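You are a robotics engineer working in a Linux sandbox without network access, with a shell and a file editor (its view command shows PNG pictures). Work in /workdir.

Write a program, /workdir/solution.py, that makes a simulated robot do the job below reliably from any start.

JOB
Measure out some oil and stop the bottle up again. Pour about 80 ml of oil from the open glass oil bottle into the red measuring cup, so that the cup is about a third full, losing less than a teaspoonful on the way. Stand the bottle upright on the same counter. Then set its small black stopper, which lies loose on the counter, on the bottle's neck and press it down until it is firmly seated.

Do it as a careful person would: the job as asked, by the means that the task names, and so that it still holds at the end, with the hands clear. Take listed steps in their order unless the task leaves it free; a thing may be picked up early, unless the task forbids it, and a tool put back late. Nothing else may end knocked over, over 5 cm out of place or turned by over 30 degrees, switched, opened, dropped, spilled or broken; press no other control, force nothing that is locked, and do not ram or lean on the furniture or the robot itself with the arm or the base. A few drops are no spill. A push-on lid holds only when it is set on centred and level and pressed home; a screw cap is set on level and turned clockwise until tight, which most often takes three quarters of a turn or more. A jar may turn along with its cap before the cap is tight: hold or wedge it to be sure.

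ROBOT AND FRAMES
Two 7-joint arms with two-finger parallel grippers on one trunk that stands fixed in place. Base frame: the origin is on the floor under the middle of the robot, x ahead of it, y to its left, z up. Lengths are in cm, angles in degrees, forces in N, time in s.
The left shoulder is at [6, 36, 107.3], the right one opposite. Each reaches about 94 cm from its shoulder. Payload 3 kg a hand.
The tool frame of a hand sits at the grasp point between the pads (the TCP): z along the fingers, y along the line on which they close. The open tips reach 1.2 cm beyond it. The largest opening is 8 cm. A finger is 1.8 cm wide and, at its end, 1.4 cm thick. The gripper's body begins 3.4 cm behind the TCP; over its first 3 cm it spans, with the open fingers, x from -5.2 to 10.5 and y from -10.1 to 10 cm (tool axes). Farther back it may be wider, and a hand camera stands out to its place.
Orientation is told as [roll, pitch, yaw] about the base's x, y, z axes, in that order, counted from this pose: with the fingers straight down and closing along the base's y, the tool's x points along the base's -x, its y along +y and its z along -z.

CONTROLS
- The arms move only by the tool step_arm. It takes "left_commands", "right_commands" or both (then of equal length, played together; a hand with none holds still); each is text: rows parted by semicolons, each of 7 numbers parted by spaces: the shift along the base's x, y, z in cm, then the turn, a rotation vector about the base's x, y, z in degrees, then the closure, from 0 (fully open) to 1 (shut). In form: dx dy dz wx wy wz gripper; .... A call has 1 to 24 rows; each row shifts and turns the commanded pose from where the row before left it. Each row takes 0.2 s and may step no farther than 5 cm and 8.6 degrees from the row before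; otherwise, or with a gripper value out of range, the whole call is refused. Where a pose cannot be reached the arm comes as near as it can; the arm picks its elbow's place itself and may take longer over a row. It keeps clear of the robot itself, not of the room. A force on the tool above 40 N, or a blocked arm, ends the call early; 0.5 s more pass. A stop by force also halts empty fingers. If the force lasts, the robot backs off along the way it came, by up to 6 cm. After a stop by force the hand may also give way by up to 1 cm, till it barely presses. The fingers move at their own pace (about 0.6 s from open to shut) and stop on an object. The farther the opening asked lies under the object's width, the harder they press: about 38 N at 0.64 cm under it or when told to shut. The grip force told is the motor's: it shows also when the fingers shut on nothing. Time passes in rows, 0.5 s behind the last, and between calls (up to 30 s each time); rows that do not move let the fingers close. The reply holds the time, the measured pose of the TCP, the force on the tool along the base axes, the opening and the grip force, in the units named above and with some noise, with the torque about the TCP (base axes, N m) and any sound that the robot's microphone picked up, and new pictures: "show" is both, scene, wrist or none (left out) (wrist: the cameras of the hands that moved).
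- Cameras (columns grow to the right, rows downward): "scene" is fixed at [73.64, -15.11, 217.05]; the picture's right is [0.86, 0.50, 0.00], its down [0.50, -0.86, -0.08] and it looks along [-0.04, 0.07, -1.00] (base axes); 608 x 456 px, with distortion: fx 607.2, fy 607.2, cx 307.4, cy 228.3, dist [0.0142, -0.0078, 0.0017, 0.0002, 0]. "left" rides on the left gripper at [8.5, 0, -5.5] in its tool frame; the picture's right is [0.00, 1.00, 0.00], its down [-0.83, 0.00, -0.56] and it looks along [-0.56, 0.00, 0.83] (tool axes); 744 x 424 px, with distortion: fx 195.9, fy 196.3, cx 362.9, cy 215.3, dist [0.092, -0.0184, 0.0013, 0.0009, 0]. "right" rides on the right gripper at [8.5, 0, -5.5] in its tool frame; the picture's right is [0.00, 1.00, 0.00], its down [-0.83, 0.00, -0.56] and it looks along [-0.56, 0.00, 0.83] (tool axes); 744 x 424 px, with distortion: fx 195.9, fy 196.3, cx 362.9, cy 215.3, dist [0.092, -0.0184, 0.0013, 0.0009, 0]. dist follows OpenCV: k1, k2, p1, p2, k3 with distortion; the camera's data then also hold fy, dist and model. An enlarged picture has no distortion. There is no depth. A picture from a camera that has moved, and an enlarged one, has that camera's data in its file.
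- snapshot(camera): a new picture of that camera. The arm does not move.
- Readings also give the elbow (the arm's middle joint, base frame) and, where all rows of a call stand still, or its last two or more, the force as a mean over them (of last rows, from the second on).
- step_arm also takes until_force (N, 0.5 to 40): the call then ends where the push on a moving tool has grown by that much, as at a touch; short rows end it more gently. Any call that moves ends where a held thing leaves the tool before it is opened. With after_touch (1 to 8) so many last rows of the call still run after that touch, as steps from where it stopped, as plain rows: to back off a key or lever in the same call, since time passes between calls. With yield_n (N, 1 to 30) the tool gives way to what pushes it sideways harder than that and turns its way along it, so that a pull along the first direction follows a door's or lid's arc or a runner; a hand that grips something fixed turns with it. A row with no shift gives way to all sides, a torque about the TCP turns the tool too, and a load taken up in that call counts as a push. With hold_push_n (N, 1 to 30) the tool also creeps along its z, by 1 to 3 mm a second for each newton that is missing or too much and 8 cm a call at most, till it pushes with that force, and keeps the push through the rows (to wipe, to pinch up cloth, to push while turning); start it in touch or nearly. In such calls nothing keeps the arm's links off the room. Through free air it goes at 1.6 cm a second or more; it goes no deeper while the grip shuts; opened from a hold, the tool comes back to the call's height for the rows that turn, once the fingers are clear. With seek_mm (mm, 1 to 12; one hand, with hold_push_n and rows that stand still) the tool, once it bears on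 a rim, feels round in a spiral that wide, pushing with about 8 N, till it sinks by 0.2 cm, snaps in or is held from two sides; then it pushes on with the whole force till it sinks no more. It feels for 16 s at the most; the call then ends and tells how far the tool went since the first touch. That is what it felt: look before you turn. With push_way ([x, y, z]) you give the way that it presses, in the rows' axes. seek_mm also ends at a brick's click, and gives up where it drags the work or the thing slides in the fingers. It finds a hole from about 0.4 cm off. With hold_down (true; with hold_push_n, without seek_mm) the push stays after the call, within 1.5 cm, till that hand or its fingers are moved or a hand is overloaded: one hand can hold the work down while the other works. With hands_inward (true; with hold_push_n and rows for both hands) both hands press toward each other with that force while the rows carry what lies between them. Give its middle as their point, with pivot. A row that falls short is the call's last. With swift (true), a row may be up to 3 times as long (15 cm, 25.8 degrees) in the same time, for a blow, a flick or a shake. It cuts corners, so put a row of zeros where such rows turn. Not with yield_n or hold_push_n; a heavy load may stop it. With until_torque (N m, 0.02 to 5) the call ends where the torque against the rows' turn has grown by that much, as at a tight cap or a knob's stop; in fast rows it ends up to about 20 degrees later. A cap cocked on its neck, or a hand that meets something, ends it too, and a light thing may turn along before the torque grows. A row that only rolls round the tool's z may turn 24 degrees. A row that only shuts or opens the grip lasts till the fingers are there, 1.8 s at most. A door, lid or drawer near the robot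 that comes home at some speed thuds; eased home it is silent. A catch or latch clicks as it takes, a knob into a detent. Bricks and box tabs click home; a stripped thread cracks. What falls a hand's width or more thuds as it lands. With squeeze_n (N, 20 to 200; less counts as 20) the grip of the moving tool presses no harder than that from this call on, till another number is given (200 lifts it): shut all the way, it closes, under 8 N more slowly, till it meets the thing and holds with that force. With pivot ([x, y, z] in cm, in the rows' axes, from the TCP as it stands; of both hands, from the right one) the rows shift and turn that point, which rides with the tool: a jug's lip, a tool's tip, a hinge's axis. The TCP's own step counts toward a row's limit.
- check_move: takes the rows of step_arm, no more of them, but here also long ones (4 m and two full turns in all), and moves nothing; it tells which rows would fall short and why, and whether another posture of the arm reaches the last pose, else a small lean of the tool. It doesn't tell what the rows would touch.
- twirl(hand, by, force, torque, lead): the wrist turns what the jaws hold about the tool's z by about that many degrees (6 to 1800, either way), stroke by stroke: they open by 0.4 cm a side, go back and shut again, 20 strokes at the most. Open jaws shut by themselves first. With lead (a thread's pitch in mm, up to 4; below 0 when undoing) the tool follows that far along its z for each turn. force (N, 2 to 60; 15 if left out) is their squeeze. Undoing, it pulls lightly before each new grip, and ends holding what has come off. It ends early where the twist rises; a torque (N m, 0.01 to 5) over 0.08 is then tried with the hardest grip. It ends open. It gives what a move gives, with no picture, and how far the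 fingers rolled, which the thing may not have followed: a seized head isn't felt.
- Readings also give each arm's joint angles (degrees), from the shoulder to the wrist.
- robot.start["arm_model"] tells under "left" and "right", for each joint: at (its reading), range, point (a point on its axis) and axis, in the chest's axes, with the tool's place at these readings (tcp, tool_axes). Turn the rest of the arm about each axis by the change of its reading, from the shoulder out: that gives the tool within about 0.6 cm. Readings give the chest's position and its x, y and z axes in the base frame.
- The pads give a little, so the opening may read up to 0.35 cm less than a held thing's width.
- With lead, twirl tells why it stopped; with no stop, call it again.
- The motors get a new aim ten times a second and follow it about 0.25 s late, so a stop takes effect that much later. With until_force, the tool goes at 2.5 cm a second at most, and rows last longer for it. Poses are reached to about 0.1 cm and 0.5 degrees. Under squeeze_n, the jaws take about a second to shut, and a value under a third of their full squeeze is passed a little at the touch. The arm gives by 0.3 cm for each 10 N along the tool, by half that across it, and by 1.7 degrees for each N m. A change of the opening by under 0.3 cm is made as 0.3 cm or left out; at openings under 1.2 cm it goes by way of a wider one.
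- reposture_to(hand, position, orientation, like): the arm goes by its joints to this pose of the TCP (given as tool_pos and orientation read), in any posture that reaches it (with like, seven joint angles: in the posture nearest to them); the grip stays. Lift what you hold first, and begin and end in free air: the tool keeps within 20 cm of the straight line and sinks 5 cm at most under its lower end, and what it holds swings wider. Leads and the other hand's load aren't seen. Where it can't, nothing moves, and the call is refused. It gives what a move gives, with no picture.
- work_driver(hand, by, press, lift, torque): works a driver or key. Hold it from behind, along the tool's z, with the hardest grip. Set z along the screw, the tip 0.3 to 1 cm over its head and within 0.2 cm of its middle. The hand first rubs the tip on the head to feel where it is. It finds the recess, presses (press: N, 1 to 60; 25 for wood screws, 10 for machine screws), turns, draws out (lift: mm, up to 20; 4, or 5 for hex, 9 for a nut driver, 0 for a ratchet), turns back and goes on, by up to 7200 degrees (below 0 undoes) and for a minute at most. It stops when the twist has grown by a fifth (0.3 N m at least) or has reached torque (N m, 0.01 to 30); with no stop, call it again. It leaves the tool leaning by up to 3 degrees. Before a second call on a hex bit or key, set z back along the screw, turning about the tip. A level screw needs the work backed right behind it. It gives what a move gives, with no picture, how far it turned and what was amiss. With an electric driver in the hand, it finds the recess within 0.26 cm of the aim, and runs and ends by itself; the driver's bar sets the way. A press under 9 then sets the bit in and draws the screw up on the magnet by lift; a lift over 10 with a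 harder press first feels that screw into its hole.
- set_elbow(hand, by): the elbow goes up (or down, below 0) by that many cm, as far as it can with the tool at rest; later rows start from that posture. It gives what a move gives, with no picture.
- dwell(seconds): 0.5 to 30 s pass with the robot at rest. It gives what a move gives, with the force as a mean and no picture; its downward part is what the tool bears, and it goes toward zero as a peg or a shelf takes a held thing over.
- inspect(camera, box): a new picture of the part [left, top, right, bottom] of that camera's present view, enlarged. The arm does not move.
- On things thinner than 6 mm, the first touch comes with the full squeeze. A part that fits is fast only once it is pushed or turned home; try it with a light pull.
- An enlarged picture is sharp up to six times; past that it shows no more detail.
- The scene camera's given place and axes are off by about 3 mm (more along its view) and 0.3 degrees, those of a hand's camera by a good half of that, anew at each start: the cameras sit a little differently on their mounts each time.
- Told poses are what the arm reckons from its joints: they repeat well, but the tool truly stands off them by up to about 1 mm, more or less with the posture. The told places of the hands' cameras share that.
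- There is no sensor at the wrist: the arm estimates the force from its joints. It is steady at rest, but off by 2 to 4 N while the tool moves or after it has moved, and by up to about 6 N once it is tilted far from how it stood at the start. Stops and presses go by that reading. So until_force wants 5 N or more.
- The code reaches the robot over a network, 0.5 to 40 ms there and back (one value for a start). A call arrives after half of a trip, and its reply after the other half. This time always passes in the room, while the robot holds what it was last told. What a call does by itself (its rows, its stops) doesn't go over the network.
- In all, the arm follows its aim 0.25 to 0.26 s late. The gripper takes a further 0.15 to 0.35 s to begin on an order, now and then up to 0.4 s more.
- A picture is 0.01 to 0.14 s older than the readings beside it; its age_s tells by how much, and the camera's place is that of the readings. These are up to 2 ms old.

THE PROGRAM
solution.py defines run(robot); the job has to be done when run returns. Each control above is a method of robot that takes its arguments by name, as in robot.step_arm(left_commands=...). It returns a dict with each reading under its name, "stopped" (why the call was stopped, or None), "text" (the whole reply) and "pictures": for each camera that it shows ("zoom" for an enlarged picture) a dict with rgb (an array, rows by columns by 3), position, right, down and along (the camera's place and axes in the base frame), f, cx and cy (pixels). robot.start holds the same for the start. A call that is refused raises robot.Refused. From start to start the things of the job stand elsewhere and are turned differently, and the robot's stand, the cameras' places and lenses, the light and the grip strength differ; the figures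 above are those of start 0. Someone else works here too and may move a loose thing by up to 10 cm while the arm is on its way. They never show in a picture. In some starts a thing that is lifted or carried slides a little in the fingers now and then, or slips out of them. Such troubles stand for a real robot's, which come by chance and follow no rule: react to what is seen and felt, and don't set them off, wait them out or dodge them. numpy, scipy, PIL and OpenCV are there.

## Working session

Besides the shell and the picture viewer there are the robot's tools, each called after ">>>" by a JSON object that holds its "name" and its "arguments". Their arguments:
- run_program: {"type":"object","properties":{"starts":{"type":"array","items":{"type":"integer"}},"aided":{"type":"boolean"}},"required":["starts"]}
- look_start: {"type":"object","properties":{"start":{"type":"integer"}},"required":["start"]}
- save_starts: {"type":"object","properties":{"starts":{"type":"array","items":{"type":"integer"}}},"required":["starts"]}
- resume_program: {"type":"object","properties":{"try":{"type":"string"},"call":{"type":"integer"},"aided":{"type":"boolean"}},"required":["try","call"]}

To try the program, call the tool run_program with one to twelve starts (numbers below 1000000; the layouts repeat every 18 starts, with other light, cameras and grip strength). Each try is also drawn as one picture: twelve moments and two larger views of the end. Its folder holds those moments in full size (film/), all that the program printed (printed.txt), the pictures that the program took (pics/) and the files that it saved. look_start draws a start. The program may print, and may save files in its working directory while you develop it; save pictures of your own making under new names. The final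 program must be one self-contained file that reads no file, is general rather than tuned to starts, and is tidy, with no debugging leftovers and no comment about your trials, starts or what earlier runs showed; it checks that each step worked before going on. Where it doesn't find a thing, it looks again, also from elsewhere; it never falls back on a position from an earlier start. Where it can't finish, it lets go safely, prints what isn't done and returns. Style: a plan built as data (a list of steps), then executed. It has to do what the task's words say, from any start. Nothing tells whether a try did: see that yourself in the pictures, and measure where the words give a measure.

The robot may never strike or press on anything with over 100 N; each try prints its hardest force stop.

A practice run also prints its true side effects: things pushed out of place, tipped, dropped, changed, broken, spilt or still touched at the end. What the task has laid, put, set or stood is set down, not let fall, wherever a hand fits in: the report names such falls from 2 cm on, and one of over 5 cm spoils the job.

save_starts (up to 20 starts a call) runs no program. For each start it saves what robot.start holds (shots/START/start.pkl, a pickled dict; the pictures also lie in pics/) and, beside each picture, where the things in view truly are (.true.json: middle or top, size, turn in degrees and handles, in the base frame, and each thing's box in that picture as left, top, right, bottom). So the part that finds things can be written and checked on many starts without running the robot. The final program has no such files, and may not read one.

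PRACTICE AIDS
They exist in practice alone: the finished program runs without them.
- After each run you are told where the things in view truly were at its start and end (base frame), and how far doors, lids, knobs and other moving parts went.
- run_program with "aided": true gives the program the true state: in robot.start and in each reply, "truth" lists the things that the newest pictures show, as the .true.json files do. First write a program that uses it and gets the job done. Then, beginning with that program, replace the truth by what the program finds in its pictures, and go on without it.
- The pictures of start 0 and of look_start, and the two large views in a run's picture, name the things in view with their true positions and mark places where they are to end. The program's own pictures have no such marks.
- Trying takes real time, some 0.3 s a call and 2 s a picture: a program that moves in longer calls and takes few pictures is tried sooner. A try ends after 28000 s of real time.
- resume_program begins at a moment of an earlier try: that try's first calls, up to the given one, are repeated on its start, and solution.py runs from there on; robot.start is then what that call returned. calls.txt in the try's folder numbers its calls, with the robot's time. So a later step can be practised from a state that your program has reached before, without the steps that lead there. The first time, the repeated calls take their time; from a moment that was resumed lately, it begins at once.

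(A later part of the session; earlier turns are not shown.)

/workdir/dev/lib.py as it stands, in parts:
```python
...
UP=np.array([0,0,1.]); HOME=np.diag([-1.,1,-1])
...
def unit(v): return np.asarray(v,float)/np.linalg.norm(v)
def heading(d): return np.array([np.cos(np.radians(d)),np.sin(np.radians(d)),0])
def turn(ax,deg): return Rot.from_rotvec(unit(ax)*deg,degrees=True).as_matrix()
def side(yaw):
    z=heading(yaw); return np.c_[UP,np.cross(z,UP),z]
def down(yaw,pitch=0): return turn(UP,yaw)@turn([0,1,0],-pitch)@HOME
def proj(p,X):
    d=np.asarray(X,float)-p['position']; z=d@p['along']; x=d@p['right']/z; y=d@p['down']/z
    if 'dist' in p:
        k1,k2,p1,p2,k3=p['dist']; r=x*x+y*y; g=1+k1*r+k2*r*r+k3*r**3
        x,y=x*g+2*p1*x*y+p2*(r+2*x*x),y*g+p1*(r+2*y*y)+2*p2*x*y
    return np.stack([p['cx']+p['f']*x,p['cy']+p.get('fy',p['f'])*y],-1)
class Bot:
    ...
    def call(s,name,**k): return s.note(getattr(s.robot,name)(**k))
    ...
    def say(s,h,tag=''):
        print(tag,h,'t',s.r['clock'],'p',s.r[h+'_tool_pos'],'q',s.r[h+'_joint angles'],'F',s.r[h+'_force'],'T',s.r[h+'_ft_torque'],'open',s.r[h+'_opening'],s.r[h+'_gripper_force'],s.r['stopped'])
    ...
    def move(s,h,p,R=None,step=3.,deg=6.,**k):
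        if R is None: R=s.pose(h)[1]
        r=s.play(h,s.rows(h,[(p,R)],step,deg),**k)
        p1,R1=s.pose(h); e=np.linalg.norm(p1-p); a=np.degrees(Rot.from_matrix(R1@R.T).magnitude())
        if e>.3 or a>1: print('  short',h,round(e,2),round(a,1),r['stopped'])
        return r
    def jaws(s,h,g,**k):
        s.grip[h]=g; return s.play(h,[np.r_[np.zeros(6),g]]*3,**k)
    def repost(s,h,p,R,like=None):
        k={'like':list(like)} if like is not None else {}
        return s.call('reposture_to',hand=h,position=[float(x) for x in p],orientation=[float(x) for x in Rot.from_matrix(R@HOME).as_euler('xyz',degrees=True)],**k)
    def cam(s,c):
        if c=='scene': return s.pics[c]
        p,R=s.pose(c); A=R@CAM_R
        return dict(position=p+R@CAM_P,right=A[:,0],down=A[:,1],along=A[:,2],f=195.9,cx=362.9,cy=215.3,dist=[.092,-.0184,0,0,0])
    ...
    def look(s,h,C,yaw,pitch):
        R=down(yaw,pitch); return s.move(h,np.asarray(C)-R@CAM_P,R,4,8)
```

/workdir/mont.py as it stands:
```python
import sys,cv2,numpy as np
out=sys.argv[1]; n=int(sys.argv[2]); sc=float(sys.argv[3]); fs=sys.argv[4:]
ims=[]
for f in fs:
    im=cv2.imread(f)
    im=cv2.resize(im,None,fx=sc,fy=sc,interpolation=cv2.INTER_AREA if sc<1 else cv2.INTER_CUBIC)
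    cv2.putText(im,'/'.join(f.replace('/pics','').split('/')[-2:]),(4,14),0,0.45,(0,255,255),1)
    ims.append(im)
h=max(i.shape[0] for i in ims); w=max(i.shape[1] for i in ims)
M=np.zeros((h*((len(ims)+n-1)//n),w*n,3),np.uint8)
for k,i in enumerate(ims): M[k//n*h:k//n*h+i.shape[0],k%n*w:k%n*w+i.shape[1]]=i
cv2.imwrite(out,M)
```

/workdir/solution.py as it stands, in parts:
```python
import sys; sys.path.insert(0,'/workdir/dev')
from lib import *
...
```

View /workdir/pics/a.png

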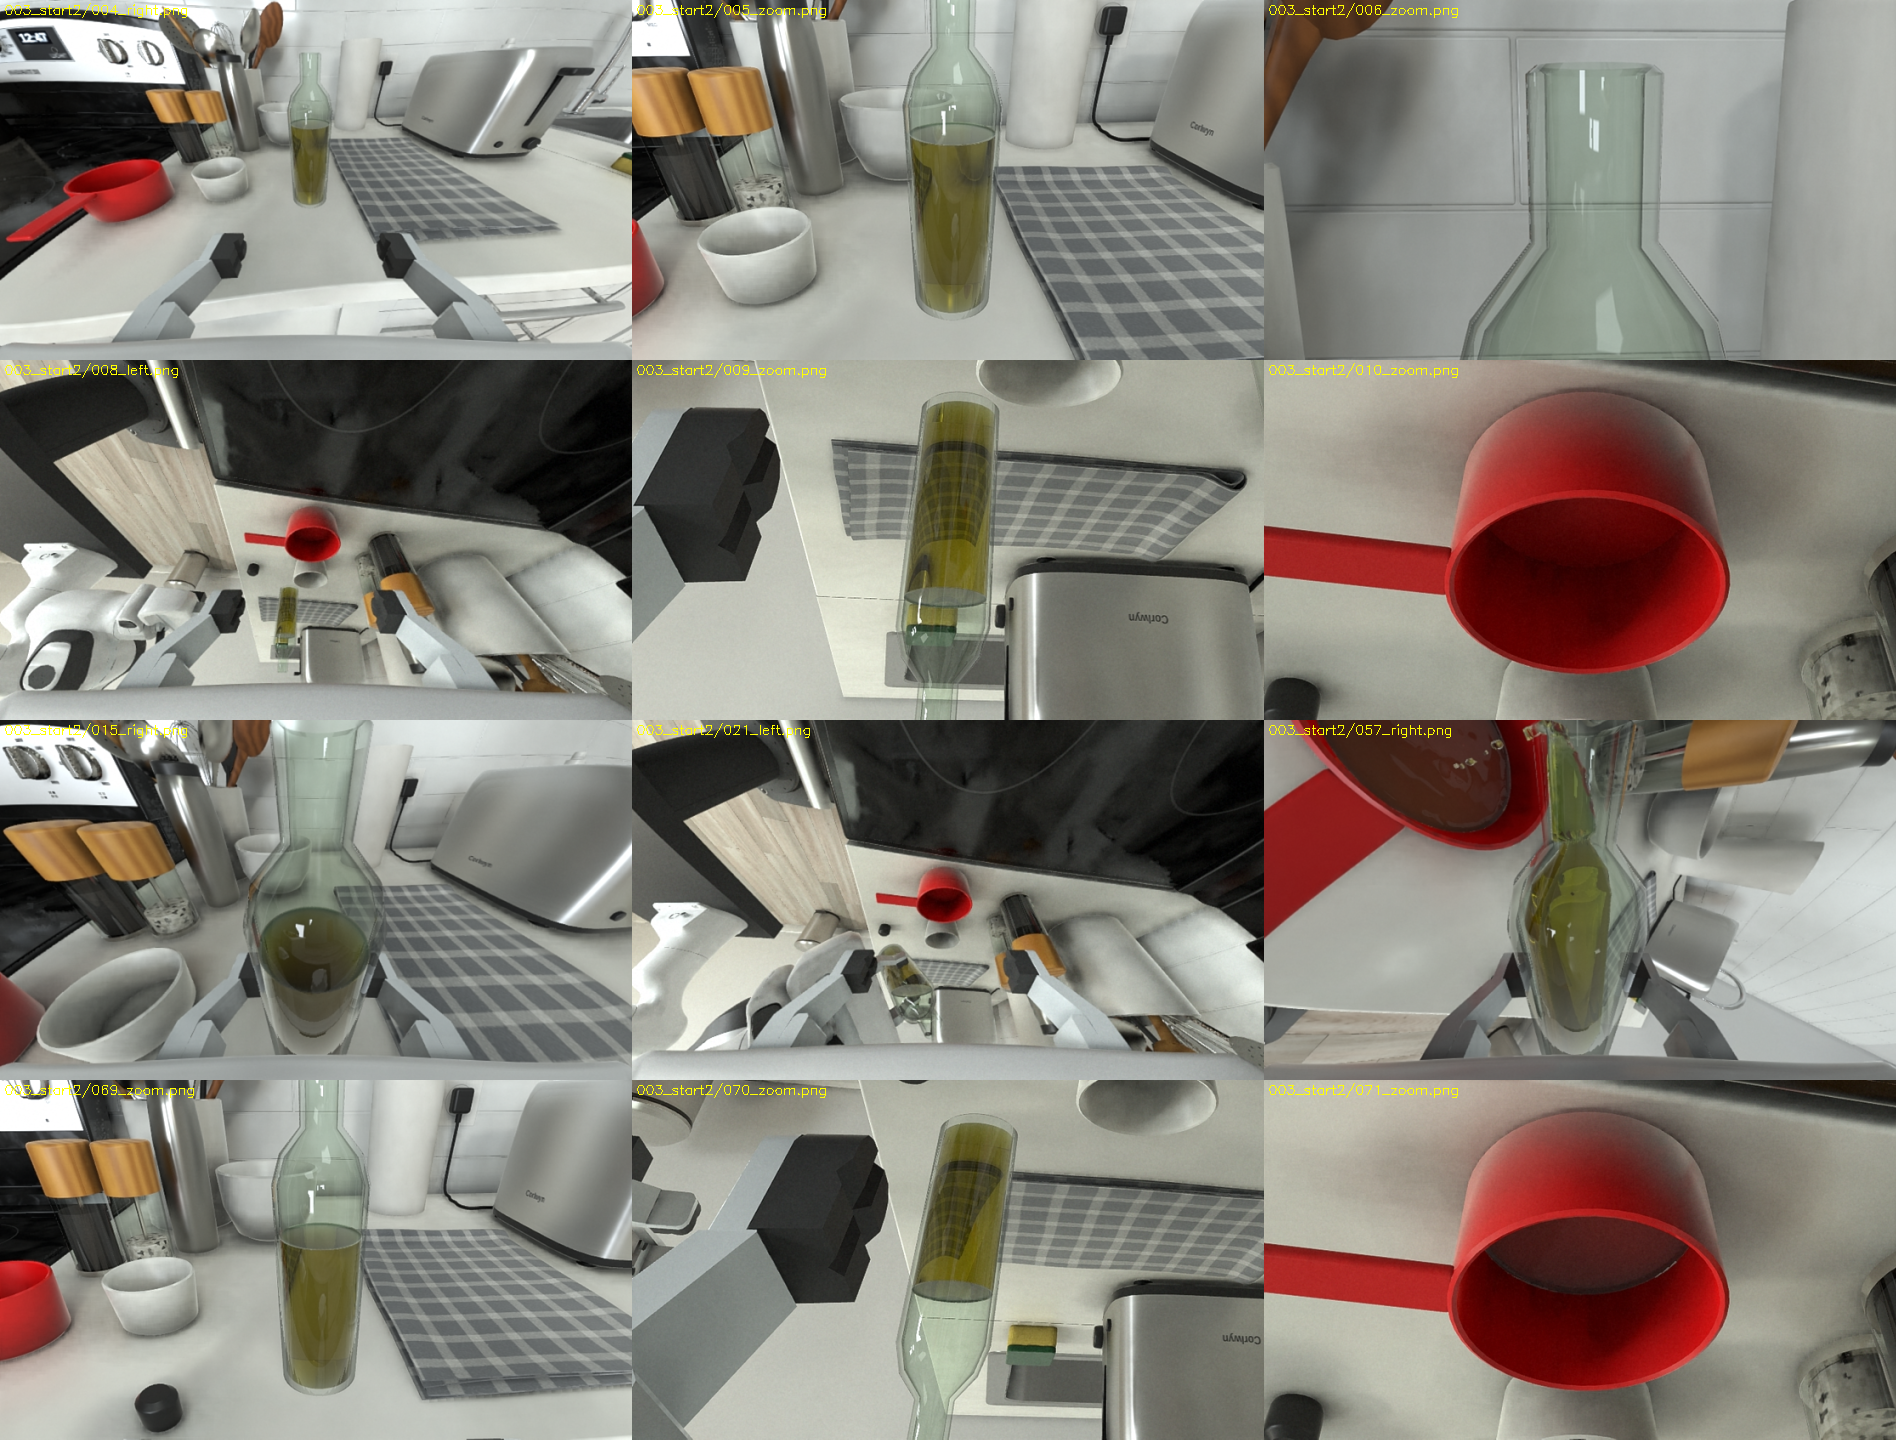

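View /workdir/pics/b.png

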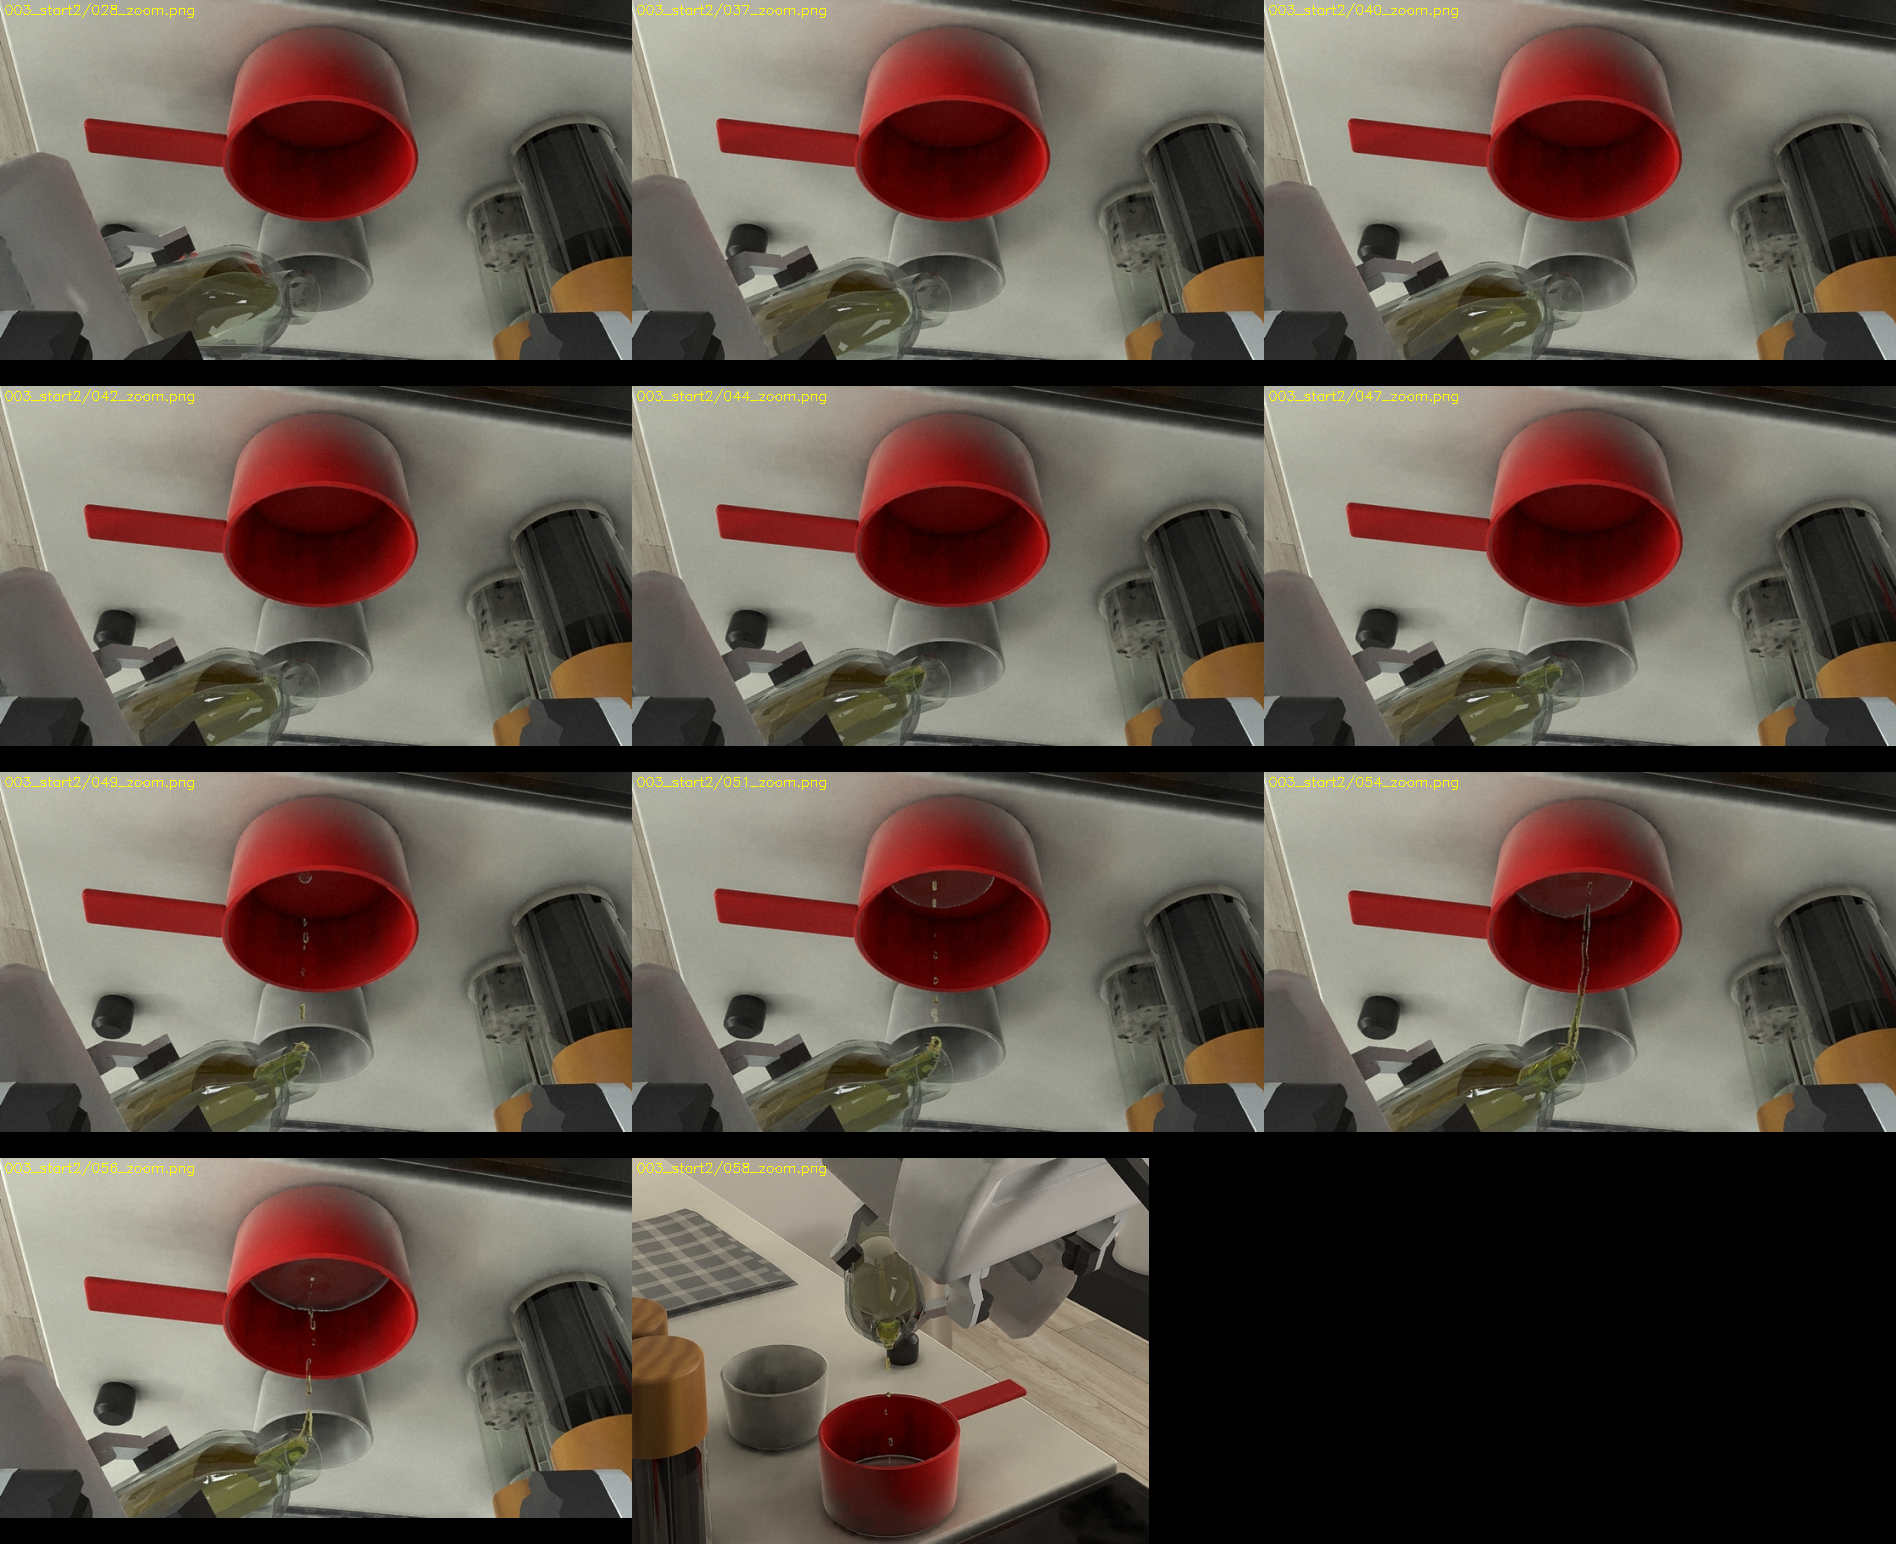

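```bash
cd /workdir; cat > dev/off.py <<'E'
import sys,json; sys.path.insert(0,'/workdir/dev')
from lib import *
def load(f):
    f=f.rsplit('.',1)[0] if f.endswith(('.png','.json')) else f
    p={k:(np.array(v) if isinstance(v,list) else v) for k,v in json.load(open(f+'.json')).items()}
    p['rgb']=cv2.imread(f+'.png')[:,:,::-1].copy(); return p
def sample(p,X):
    uv=proj(p,X).astype(np.float32)
    return cv2.remap(p['rgb'],uv[...,0],uv[...,1],cv2.INTER_CUBIC)
def upright(p,B,w=4,z0=-1,z1=20,res=.02):
    t=unit(np.cross(np.asarray(B)-p['position'],UP))
    u=np.arange(-w,w,res); z=np.arange(z1,z0,-res)
    im=sample(p,np.asarray(B)+u[None,:,None]*t+z[:,None,None]*UP).copy()
    for k in range(int(np.ceil(z0)),int(z1)):
        y=int(round((z1-k)/res)); cv2.line(im,(0,y),(14,y),(255,0,0),1); cv2.putText(im,str(k),(16,y+4),0,.4,(255,0,0))
    for k in range(-int(w)+1,int(w)):
        x=int(round((k+w)/res)); cv2.line(im,(x,0),(x,14),(255,0,0),1); cv2.line(im,(x,len(z)-14),(x,len(z)),(255,0,0),1)
    return im
def save(f,im): cv2.imwrite(f,np.ascontiguousarray(im[:,:,::-1]))
E
python3 - <<'E'
import sys; sys.path.insert(0,'dev')
from off import *
P='runs/003_start2/pics/'
ims=[upright(load(P+'005_zoom'),[78.5,-14.5,91.5]),upright(load(P+'006_zoom'),[78.5,-14.5,91.5]),upright(load('runs/002_start2/pics/001_zoom'),[78.5,-14.5,91.5]),upright(load(P+'069_zoom'),[72.7,-14.6,91.5]),upright(load(P+'070_zoom'),[72.7,-14.6,91.5])]
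save('pics/a.png',np.hstack(ims))
for n in ['005','006','009','010','069','070','071']: print(n,open(P+n+'_zoom.json').read(), load(P+n+'_zoom')['rgb'].shape)
E
```

```text
005 {"position": [56.94, -12.57, 108.88], "right": [-0.0877, -0.9962, -0.0027], "down": [-0.5576, 0.0513, -0.8286], "along": [0.8255, -0.0712, -0.5599], "f": 436.9, "cx": 373.0, "cy": 311.2, "age_s": 0.041} (423, 744, 3)
006 {"position": [56.95, -12.57, 108.86], "right": [-0.0876, -0.9962, -0.0025], "down": [-0.5581, 0.051, -0.8283], "along": [0.8252, -0.0712, -0.5604], "f": 1276.8, "cx": 374.9, "cy": 1036.7, "age_s": 0.048} (423, 744, 3)
009 {"position": [76.18, 31.47, 113.61], "right": [0.9852, 0.1719, -0.0009], "down": [0.1133, -0.6459, 0.7549], "along": [0.1292, -0.7438, -0.6558], "f": 828.1, "cx": 481.3, "cy": -168.6, "age_s": 0.036} (423, 744, 3)
010 {"position": [76.18, 31.49, 113.55], "right": [0.985, 0.1725, -0.0018], "down": [0.1145, -0.6462, 0.7546], "along": [0.129, -0.7435, -0.6562], "f": 993.1, "cx": 356.4, "cy": 253.3, "age_s": 0.042} (423, 744, 3)
069 {"position": [51.99, -12.69, 108.89], "right": [-0.0843, -0.9965, -0.0001], "down": [-0.5608, 0.0475, -0.8266], "along": [0.8236, -0.0696, -0.5628], "f": 417.9, "cx": 371.0, "cy": 301.4, "age_s": 0.039} (423, 744, 3)
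070 {"position": [76.14, 31.47, 113.59], "right": [0.9845, 0.1755, -0.0003], "down": [0.1154, -0.6455, 0.755], "along": [0.1324, -0.7433, -0.6557], "f": 800.8, "cx": 598.4, "cy": -153.1, "age_s": 0.024} (423, 744, 3)
071 {"position": [76.14, 31.47, 113.58], "right": [0.9845, 0.1755, -0.0003], "down": [0.1153, -0.6455, 0.755], "along": [0.1324, -0.7433, -0.6557], "f": 981.3, "cx": 359.2, "cy": 250.3, "age_s": 0.031} (423, 744, 3)
```

View /workdir/pics/a.png

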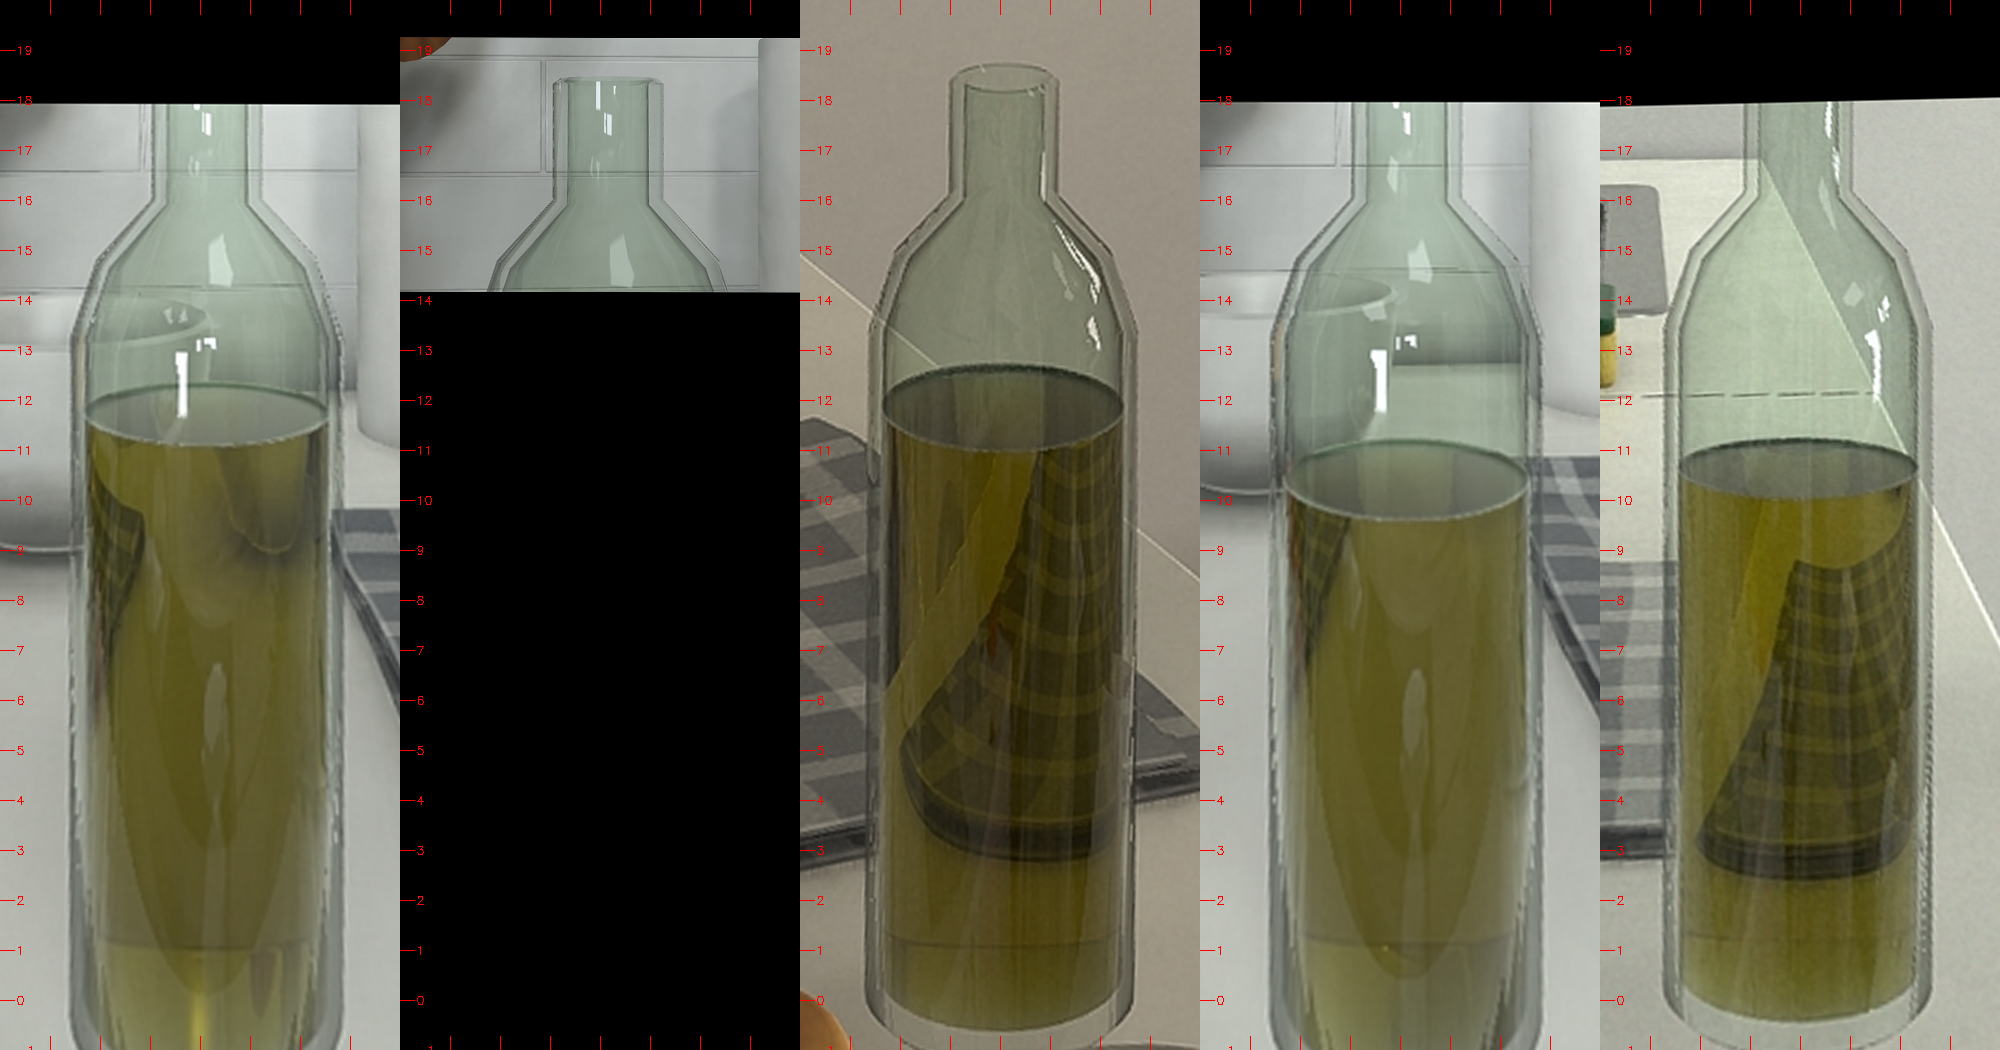

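```bash
cd /workdir; cat >> dev/lib.py <<'E'
    def zoomon(s,c,pts,m=6):
        p=s.cam(c); uv=proj(p,np.asarray(pts))
        W,H=(608,456) if c=='scene' else (744,424)
        box=np.r_[uv.min(0)-m,uv.max(0)+m]; box=np.clip(box,0,[W,H,W,H])
        return s.call('inspect',camera=c,box=[int(x) for x in box])['pictures']['zoom']
def cyl(P,r,z0,z1): return np.array([np.asarray(P)+r*heading(a)+z*UP for a in range(0,360,30) for z in (z0,z1)])
E
cat > solution.py <<'E'
import sys; sys.path.insert(0,'/workdir/dev')
from lib import *
def run(robot):
    b=Bot(robot)
    B=np.array(b.truth['oil bottle']['centre']); B[2]=91.5
    t=b.truth['measuring cup']; C=np.array(t['centre'])-2.95*heading(t['yaw']+90); C[2]=91.5
    b.repost('right',[55,-22,125],side(-5),like=[60,10,-40,120,-130,50,-15])
    b.move('right',B+[-16,1.4,9]); b.say('right')
    b.zoomon('right',cyl(B,3,0,19.5))
    b.look('left',C+[-2,19,25],-85,12); b.say('left')
    b.zoomon('left',cyl(B,3,0,19.5)); b.zoomon('left',cyl(C,5,0,5))
    b.move('right',B+[-6,.5,9]); b.call('snapshot',camera='right')
    b.move('right',B+[0,0,9],side(-5),2)
    b.jaws('right',1.); b.say('right')
    b.move('right',B+[0,0,17],side(-5),1.5); b.say('right')
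    mu,beta=60,45; d=heading(mu)
    def pose(tilt,h):
        R=turn(np.cross(UP,d),tilt)@side(mu-90+beta)
        lip=turn(np.cross(UP,d),tilt)@(9.5*UP+1.1*d)
        return C-1.0*d+h*UP-lip,R
    b.move('right',*pose(50,19),2,4)
    b.move('right',*pose(70,10.5),1,3); b.say('right')
    b.move('right',*pose(82,9),1,2); b.say('right')
    for tilt in [83,84,85,86,87,88,89,90,90,90,90,90]:
        b.move('right',*pose(tilt,9),1,1.5)
        b.call('dwell',seconds=.5)
        b.zoomon('left',cyl(C,5,0,5)); print(tilt,b.r['clock'],b.truth['oil bottle'])
    b.move('right',*pose(72,10),1,5); b.say('right')
    b.zoomon('left',cyl(C,5,0,5));b.call('dwell',seconds=2); b.zoomon('left',cyl(C,5,0,5))
    b.move('right',*pose(50,19),2,4); b.say('right')
    B2=np.array([B[0]-3,B[1],91.5])
    b.move('right',B2+[0,0,17],side(-5),2,4); b.say('right')
    b.move('right',B2+[0,0,10],side(-5),2,4); b.say('right')
    r=b.move('right',B2+[0,0,8],side(-5),.2,4,until_force=6); b.say('right')
    b.jaws('right',0.); b.move('right',B2+[-16,1.4,9]); b.say('right')
    b.zoomon('right',cyl(B2,3,0,19.5));b.zoomon('left',cyl(B2,3,0,19.5)); b.zoomon('left',cyl(C,5,0,5))
    b.call('snapshot',camera='right')
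    S=np.array(b.truth['oil bottle stopper']['centre']); S[2]=91.5
    B2=np.array(b.truth['oil bottle']['centre']); B2[2]=91.5
    print(S,B2)
    b.look('left',[60,25,135],0,0)
    b.move('right',[55,-20,122]); 
    b.repost('right',[58,-15,125],down(20,15),like=[20,0,0,90,0,75,0]); b.say('right')
    b.move('right',S+[0,0,28]); b.say('right'); b.call('snapshot',camera='right')
    b.move('right',S+[0,0,24]); b.say('right'); b.zoomon('right',cyl(S,3,0,3))
E
```

```text
(no output)
```

>>> {"name": "run_program", "arguments": {"starts": [2], "aided": true}}

```text
start 2: the program ran to its end; ended at 73 s after 71 calls; force stops 0; side effects: none; picture: runs/004_start2/film.png
truly, at the start (base frame, cm): oil bottle middle [78.5, -14.5, 100.7], turned -140.0 degrees; measuring cup middle [77.2, 11.5, 94.0], turned 90.0 degrees; right counter top [90.0, -30.0, 91.5], turned -90.0 degrees
truly, at the end (base frame, cm): oil bottle middle [75.2, -13.2, 100.7], turned -134.0 degrees; measuring cup middle [77.2, 11.5, 94.0], turned 90.0 degrees; right counter top [90.0, -30.0, 91.5], turned -90.0 degrees; oil bottle stopper middle [69.2, -4.0, 92.6], turned -90.0 degrees; small cup middle [82.2, -0.5, 93.8], turned -90.0 degrees; salt mill top middle [94.4, 3.6, 102.7], turned to -0.0 degrees (shut 0.0, open 360.0); pepper mill top middle [94.7, 9.7, 102.7], turned to -0.0 degrees (shut 0.0, open 360.0); salt mill middle [94.4, 3.6, 95.9], turned -90.0 degrees; canister lid middle [101.5, -0.4, 110.1], turned -90.0 degrees; pepper mill middle [94.7, 9.7, 95.9], turned -90.0 degrees; steel canister middle [101.5, -0.4, 100.5], turned -90.0 degrees; ladle middle [111.0, 3.7, 102.7], turned 82.0 degrees; tea towel middle [86.0, -32.8, 91.8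], its own corners [[69.3, -21.4, 91.6], [69.5, -21.9, 91.8], [70.1, -21.8, 91.9], [70.6, -21.8, 92.1]], 27% lying open; cooking spoon middle [110.9, 0.3, 104.7], turned 144.0 degrees; mortar middle [106.2, -10.5, 96.0], turned -90.0 degrees; garlic bulb middle [107.0, -13.0, 96.7], turned -20.0 degrees
truly, parts that move: salt mill top turns from 0 (shut) to 360 (open) degrees: -0 at the start, -0 to -0 on the way, -0 at the end; pepper mill top turns from 0 (shut) to 360 (open) degrees: -0 at the start, -0 to -0 on the way, -0 at the end; front right burner knob turns from 0 (shut) to 270 (open) degrees: 0 at the start, 0 to 0 on the way, 0 at the end
75.0, 2.4, 101.6], 'size': [5.4, 5.4, 18.5], 'yaw': -40.0, 'tilt': 89, 'foot_top_z': [98.5, 104.6]}
90 36.8 {'name': 'oil bottle', 'centre': [75.0, 2.5, 101.7], 'size': [5.4, 5.4, 18.5], 'yaw': -28.0, 'tilt': 90, 'foot_top_z': [98.8, 104.6]}
90 38.6 {'name': 'oil bottle', 'centre': [75.0, 2.5, 101.7], 'size': [5.4, 5.4, 18.5], 'yaw': -28.0, 'tilt': 90, 'foot_top_z': [98.8, 104.6]}
90 40.4 {'name': 'oil bottle', 'centre': [75.0, 2.5, 101.6], 'size': [5.4, 5.4, 18.5], 'yaw': -28.0, 'tilt': 90, 'foot_top_z': [98.7, 104.5]}
90 42.2 {'name': 'oil bottle', 'centre': [74.9, 2.4, 101.7], 'size': [5.4, 5.4, 18.5], 'yaw': -34.0, 'tilt': 90, 'foot_top_z': [98.8, 104.7]}
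90 44.0 {'name': 'oil bottle', 'centre': [75.0, 2.4, 101.6], 'size': [5.4, 5.4, 18.5], 'yaw': -28.0, 'tilt': 90, 'foot_top_z': [98.7, 104.5]}
 right t 45.4 p [75.01, 2.56, 99.64] q [28.3, 36.5, 5.7, 86.7, -65.5, 38.4, -153.3] F [0.7, -0.9, -1.9] T [0.36, 0.46, 0.12] open 5.26 38.9 None
 right t 49.7 p [75.7, 3.79, 105.21] q [29.4, 32.3, 0.4, 88.9, -79.2, 23.1, -126.9] F [1.5, -0.1, -1.7] T [0.11, 0.55, 0.01] open 5.26 38.7 None
 right t 53.1 p [75.53, -14.64, 108.49] q [29.6, 18.2, -8.8, 112.2, -141.8, 45.7, -26.0] F [0.9, -1.2, -1.2] T [0.22, 0.69, 0.25] open 5.26 38.7 None
 right t 54.4 p [75.49, -14.38, 101.36] q [29.7, 25.1, -7.8, 112.8, -143.9, 51.9, -19.9] F [0.8, -1.7, -2.2] T [0.27, 0.7, 0.3] open 5.26 39.0 None
  short right 1.09 0.1 stopped in row 7 (right hand): the force on the tool changed by as much as was asked; the commanded pose now lies on the row's line, as far along as the tool got
 right t 56.3 p [75.52, -14.47, 100.59] q [29.7, 25.9, -7.9, 112.9, -144.2, 52.7, -19.7] F [1.9, -0.3, 0.7] T [0.26, 0.7, 0.16] open 5.26 39.5 stopped in row 7 (right hand): the force on the tool changed by as much as was asked; the commanded pose now lies on the row's line, as far along as the tool got
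 right t 59.6 p [59.47, -13.13, 100.48] q [36.9, 7.6, -3.3, 141.6, -136.9, 66.2, -20.1] F [1.6, -0.5, 1.7] T [0.28, 0.69, 0.27] open 7.96 0.1 None
[69.2 -4.  91.5] [ 75.2 -13.2  91.5]
 right t 68.4 p [58.02, -14.96, 125.02] q [24.9, -9.2, -2.5, 107.0, -1.2, 67.3, 2.8] F [1.5, -1.0, -0.9] T [-0.01, 0.4, 0.22] open 7.96 0.1 None
 right t 70.9 p [69.17, -4.01, 119.49] q [23.9, 18.4, 4.2, 80.0, -3.7, 66.8, 8.8] F [-1.1, 0.0, -0.2] T [-0.04, 0.21, 0.07] open 7.96 0.0 None
 right t 72.7 p [69.21, -3.98, 115.45] q [23.8, 18.5, 4.2, 85.9, -3.9, 61.0, 9.1] F [-0.7, -0.1, 0.3] T [-0.3, 0.3, 0.2] open 7.96 0.0 None
```

```bash
cd /workdir; P=runs/004_start2/pics; cut -c1-200 runs/004_start2/printed.txt | head -22; ls $P/*png | tr '\n' ' '; tail -25 runs/004_start2/calls.txt; python3 mont.py pics/a.png 5 0.5 $(ls $P/*png | tail -n +4)
```

```text
 right t 6.3 p [62.45, -13.09, 100.5] q [32.3, 11.0, -0.9, 136.6, -138.6, 64.4, -20.5] F [0.5, -1.1, 1.4] T [0.2, 0.63, 0.23] open 8.0 0.0 None
 left t 9.3 p [79.01, 21.09, 112.83] q [5.7, 37.5, 4.7, 56.9, 8.7, 83.0, -76.5] F [0.7, 1.6, -0.9] T [-0.14, 0.19, -0.04] open 8.0 0.1 None
 right t 13.6 p [78.51, -14.47, 100.52] q [25.0, 29.8, -4.4, 106.4, -145.6, 50.6, -21.2] F [1.6, -1.2, 1.7] T [0.23, 0.68, 0.37] open 5.34 39.1 None
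 right t 15.3 p [78.51, -14.6, 108.41] q [24.6, 22.4, -4.8, 105.7, -142.5, 43.6, -27.0] F [1.0, -0.8, -2.7] T [0.23, 0.64, 0.29] open 5.34 38.9 None
 right t 20.6 p [74.89, 2.57, 99.76] q [28.7, 35.9, 4.8, 87.8, -67.5, 36.8, -150.2] F [1.7, -1.1, -2.5] T [0.25, 0.63, 0.19] open 5.26 39.4 None
 right t 22.4 p [74.94, 2.32, 100.29] q [28.7, 37.9, 7.7, 82.3, -60.2, 48.3, -165.2] F [0.8, -0.7, -1.7] T [0.22, 0.48, -0.04] open 5.26 39.0 None
83 24.1 {'name': 'oil bottle', 'centre': [75.0, 2.4, 100.6], 'size': [5.4, 5.4, 18.5], 'yaw': -90.0, 'tilt': 83, 'foot_top_z': [96.6, 104.5]}
84 25.9 {'name': 'oil bottle', 'centre': [74.9, 2.5, 100.7], 'size': [5.4, 5.4, 18.5], 'yaw': -82.0, 'tilt': 84, 'foot_top_z': [96.8, 104.5]}
85 27.8 {'name': 'oil bottle', 'centre': [74.9, 2.4, 100.9], 'size': [5.4, 5.4, 18.5], 'yaw': -83.0, 'tilt': 85, 'foot_top_z': [97.2, 104.6]}
86 29.6 {'name': 'oil bottle', 'centre': [75.0, 2.4, 101.0], 'size': [5.4, 5.4, 18.5], 'yaw': -71.0, 'tilt': 86, 'foot_top_z': [97.5, 104.5]}
87 31.4 {'name': 'oil bottle', 'centre': [75.0, 2.4, 101.2], 'size': [5.4, 5.4, 18.5], 'yaw': -67.0, 'tilt': 87, 'foot_top_z': [97.8, 104.6]}
88 33.2 {'name': 'oil bottle', 'centre': [74.9, 2.5, 101.3], 'size': [5.4, 5.4, 18.5], 'yaw': -57.0, 'tilt': 88, 'foot_top_z': [98.1, 104.5]}
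89 35.0 {'name': 'oil bottle', 'centre': [75.0, 2.4, 101.6], 'size': [5.4, 5.4, 18.5], 'yaw': -40.0, 'tilt': 89, 'foot_top_z': [98.5, 104.6]}
90 36.8 {'name': 'oil bottle', 'centre': [75.0, 2.5, 101.7], 'size': [5.4, 5.4, 18.5], 'yaw': -28.0, 'tilt': 90, 'foot_top_z': [98.8, 104.6]}
90 38.6 {'name': 'oil bottle', 'centre': [75.0, 2.5, 101.7], 'size': [5.4, 5.4, 18.5], 'yaw': -28.0, 'tilt': 90, 'foot_top_z': [98.8, 104.6]}
90 40.4 {'name': 'oil bottle', 'centre': [75.0, 2.5, 101.6], 'size': [5.4, 5.4, 18.5], 'yaw': -28.0, 'tilt': 90, 'foot_top_z': [98.7, 104.5]}
90 42.2 {'name': 'oil bottle', 'centre': [74.9, 2.4, 101.7], 'size': [5.4, 5.4, 18.5], 'yaw': -34.0, 'tilt': 90, 'foot_top_z': [98.8, 104.7]}
90 44.0 {'name': 'oil bottle', 'centre': [75.0, 2.4, 101.6], 'size': [5.4, 5.4, 18.5], 'yaw': -28.0, 'tilt': 90, 'foot_top_z': [98.7, 104.5]}
 right t 45.4 p [75.01, 2.56, 99.64] q [28.3, 36.5, 5.7, 86.7, -65.5, 38.4, -153.3] F [0.7, -0.9, -1.9] T [0.36, 0.46, 0.12] open 5.26 38.9 None
 right t 49.7 p [75.7, 3.79, 105.21] q [29.4, 32.3, 0.4, 88.9, -79.2, 23.1, -126.9] F [1.5, -0.1, -1.7] T [0.11, 0.55, 0.01] open 5.26 38.7 None
runs/004_start2/pics/000_left.png runs/004_start2/pics/000_right.png runs/004_start2/pics/000_scene.png runs/004_start2/pics/004_zoom.png runs/004_start2/pics/006_zoom.png runs/004_start2/pics/007_zoom.png runs/004_start2/pics/009_right.png runs/004_start2/pics/021_zoom.png runs/004_start2/pics/024_zoom.png runs/004_start2/pics/027_zoom.png runs/004_start2/pics/031_zoom.png runs/004_start2/pics/034_zoom.png runs/004_start2/pics/037_zoom.png runs/004_start2/pics/041_zoom.png runs/004_start2/pics/044_zoom.png runs/004_start2/pics/047_zoom.png runs/004_start2/pics/051_zoom.png runs/004_start2/pics/054_zoom.png runs/004_start2/pics/057_zoom.png runs/004_start2/pics/059_zoom.png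 runs/004_start2/pics/062_zoom.png runs/004_start2/pics/071_zoom.png runs/004_start2/pics/072_zoom.png runs/004_start2/pics/073_zoom.png runs/004_start2/pics/074_right.png runs/004_start2/pics/081_right.png runs/004_start2/pics/083_zoom.png 47 42.2 s inspect
48 43.0 s step_arm
49 44.0 s dwell
50 44.0 s inspect
51 45.4 s step_arm
52 45.4 s inspect
53 48.0 s dwell
54 48.0 s inspect
55 49.7 s step_arm
56 53.1 s step_arm
57 54.4 s step_arm
58 56.3 s step_arm
59 57.9 s step_arm
60 59.6 s step_arm
61 59.6 s inspect
62 59.7 s inspect
63 59.7 s inspect
64 59.8 s snapshot
65 62.5 s step_arm
66 64.6 s step_arm
67 68.4 s reposture_to
68 70.9 s step_arm
69 71.0 s snapshot
70 72.7 s step_arm
71 72.7 s inspect
```

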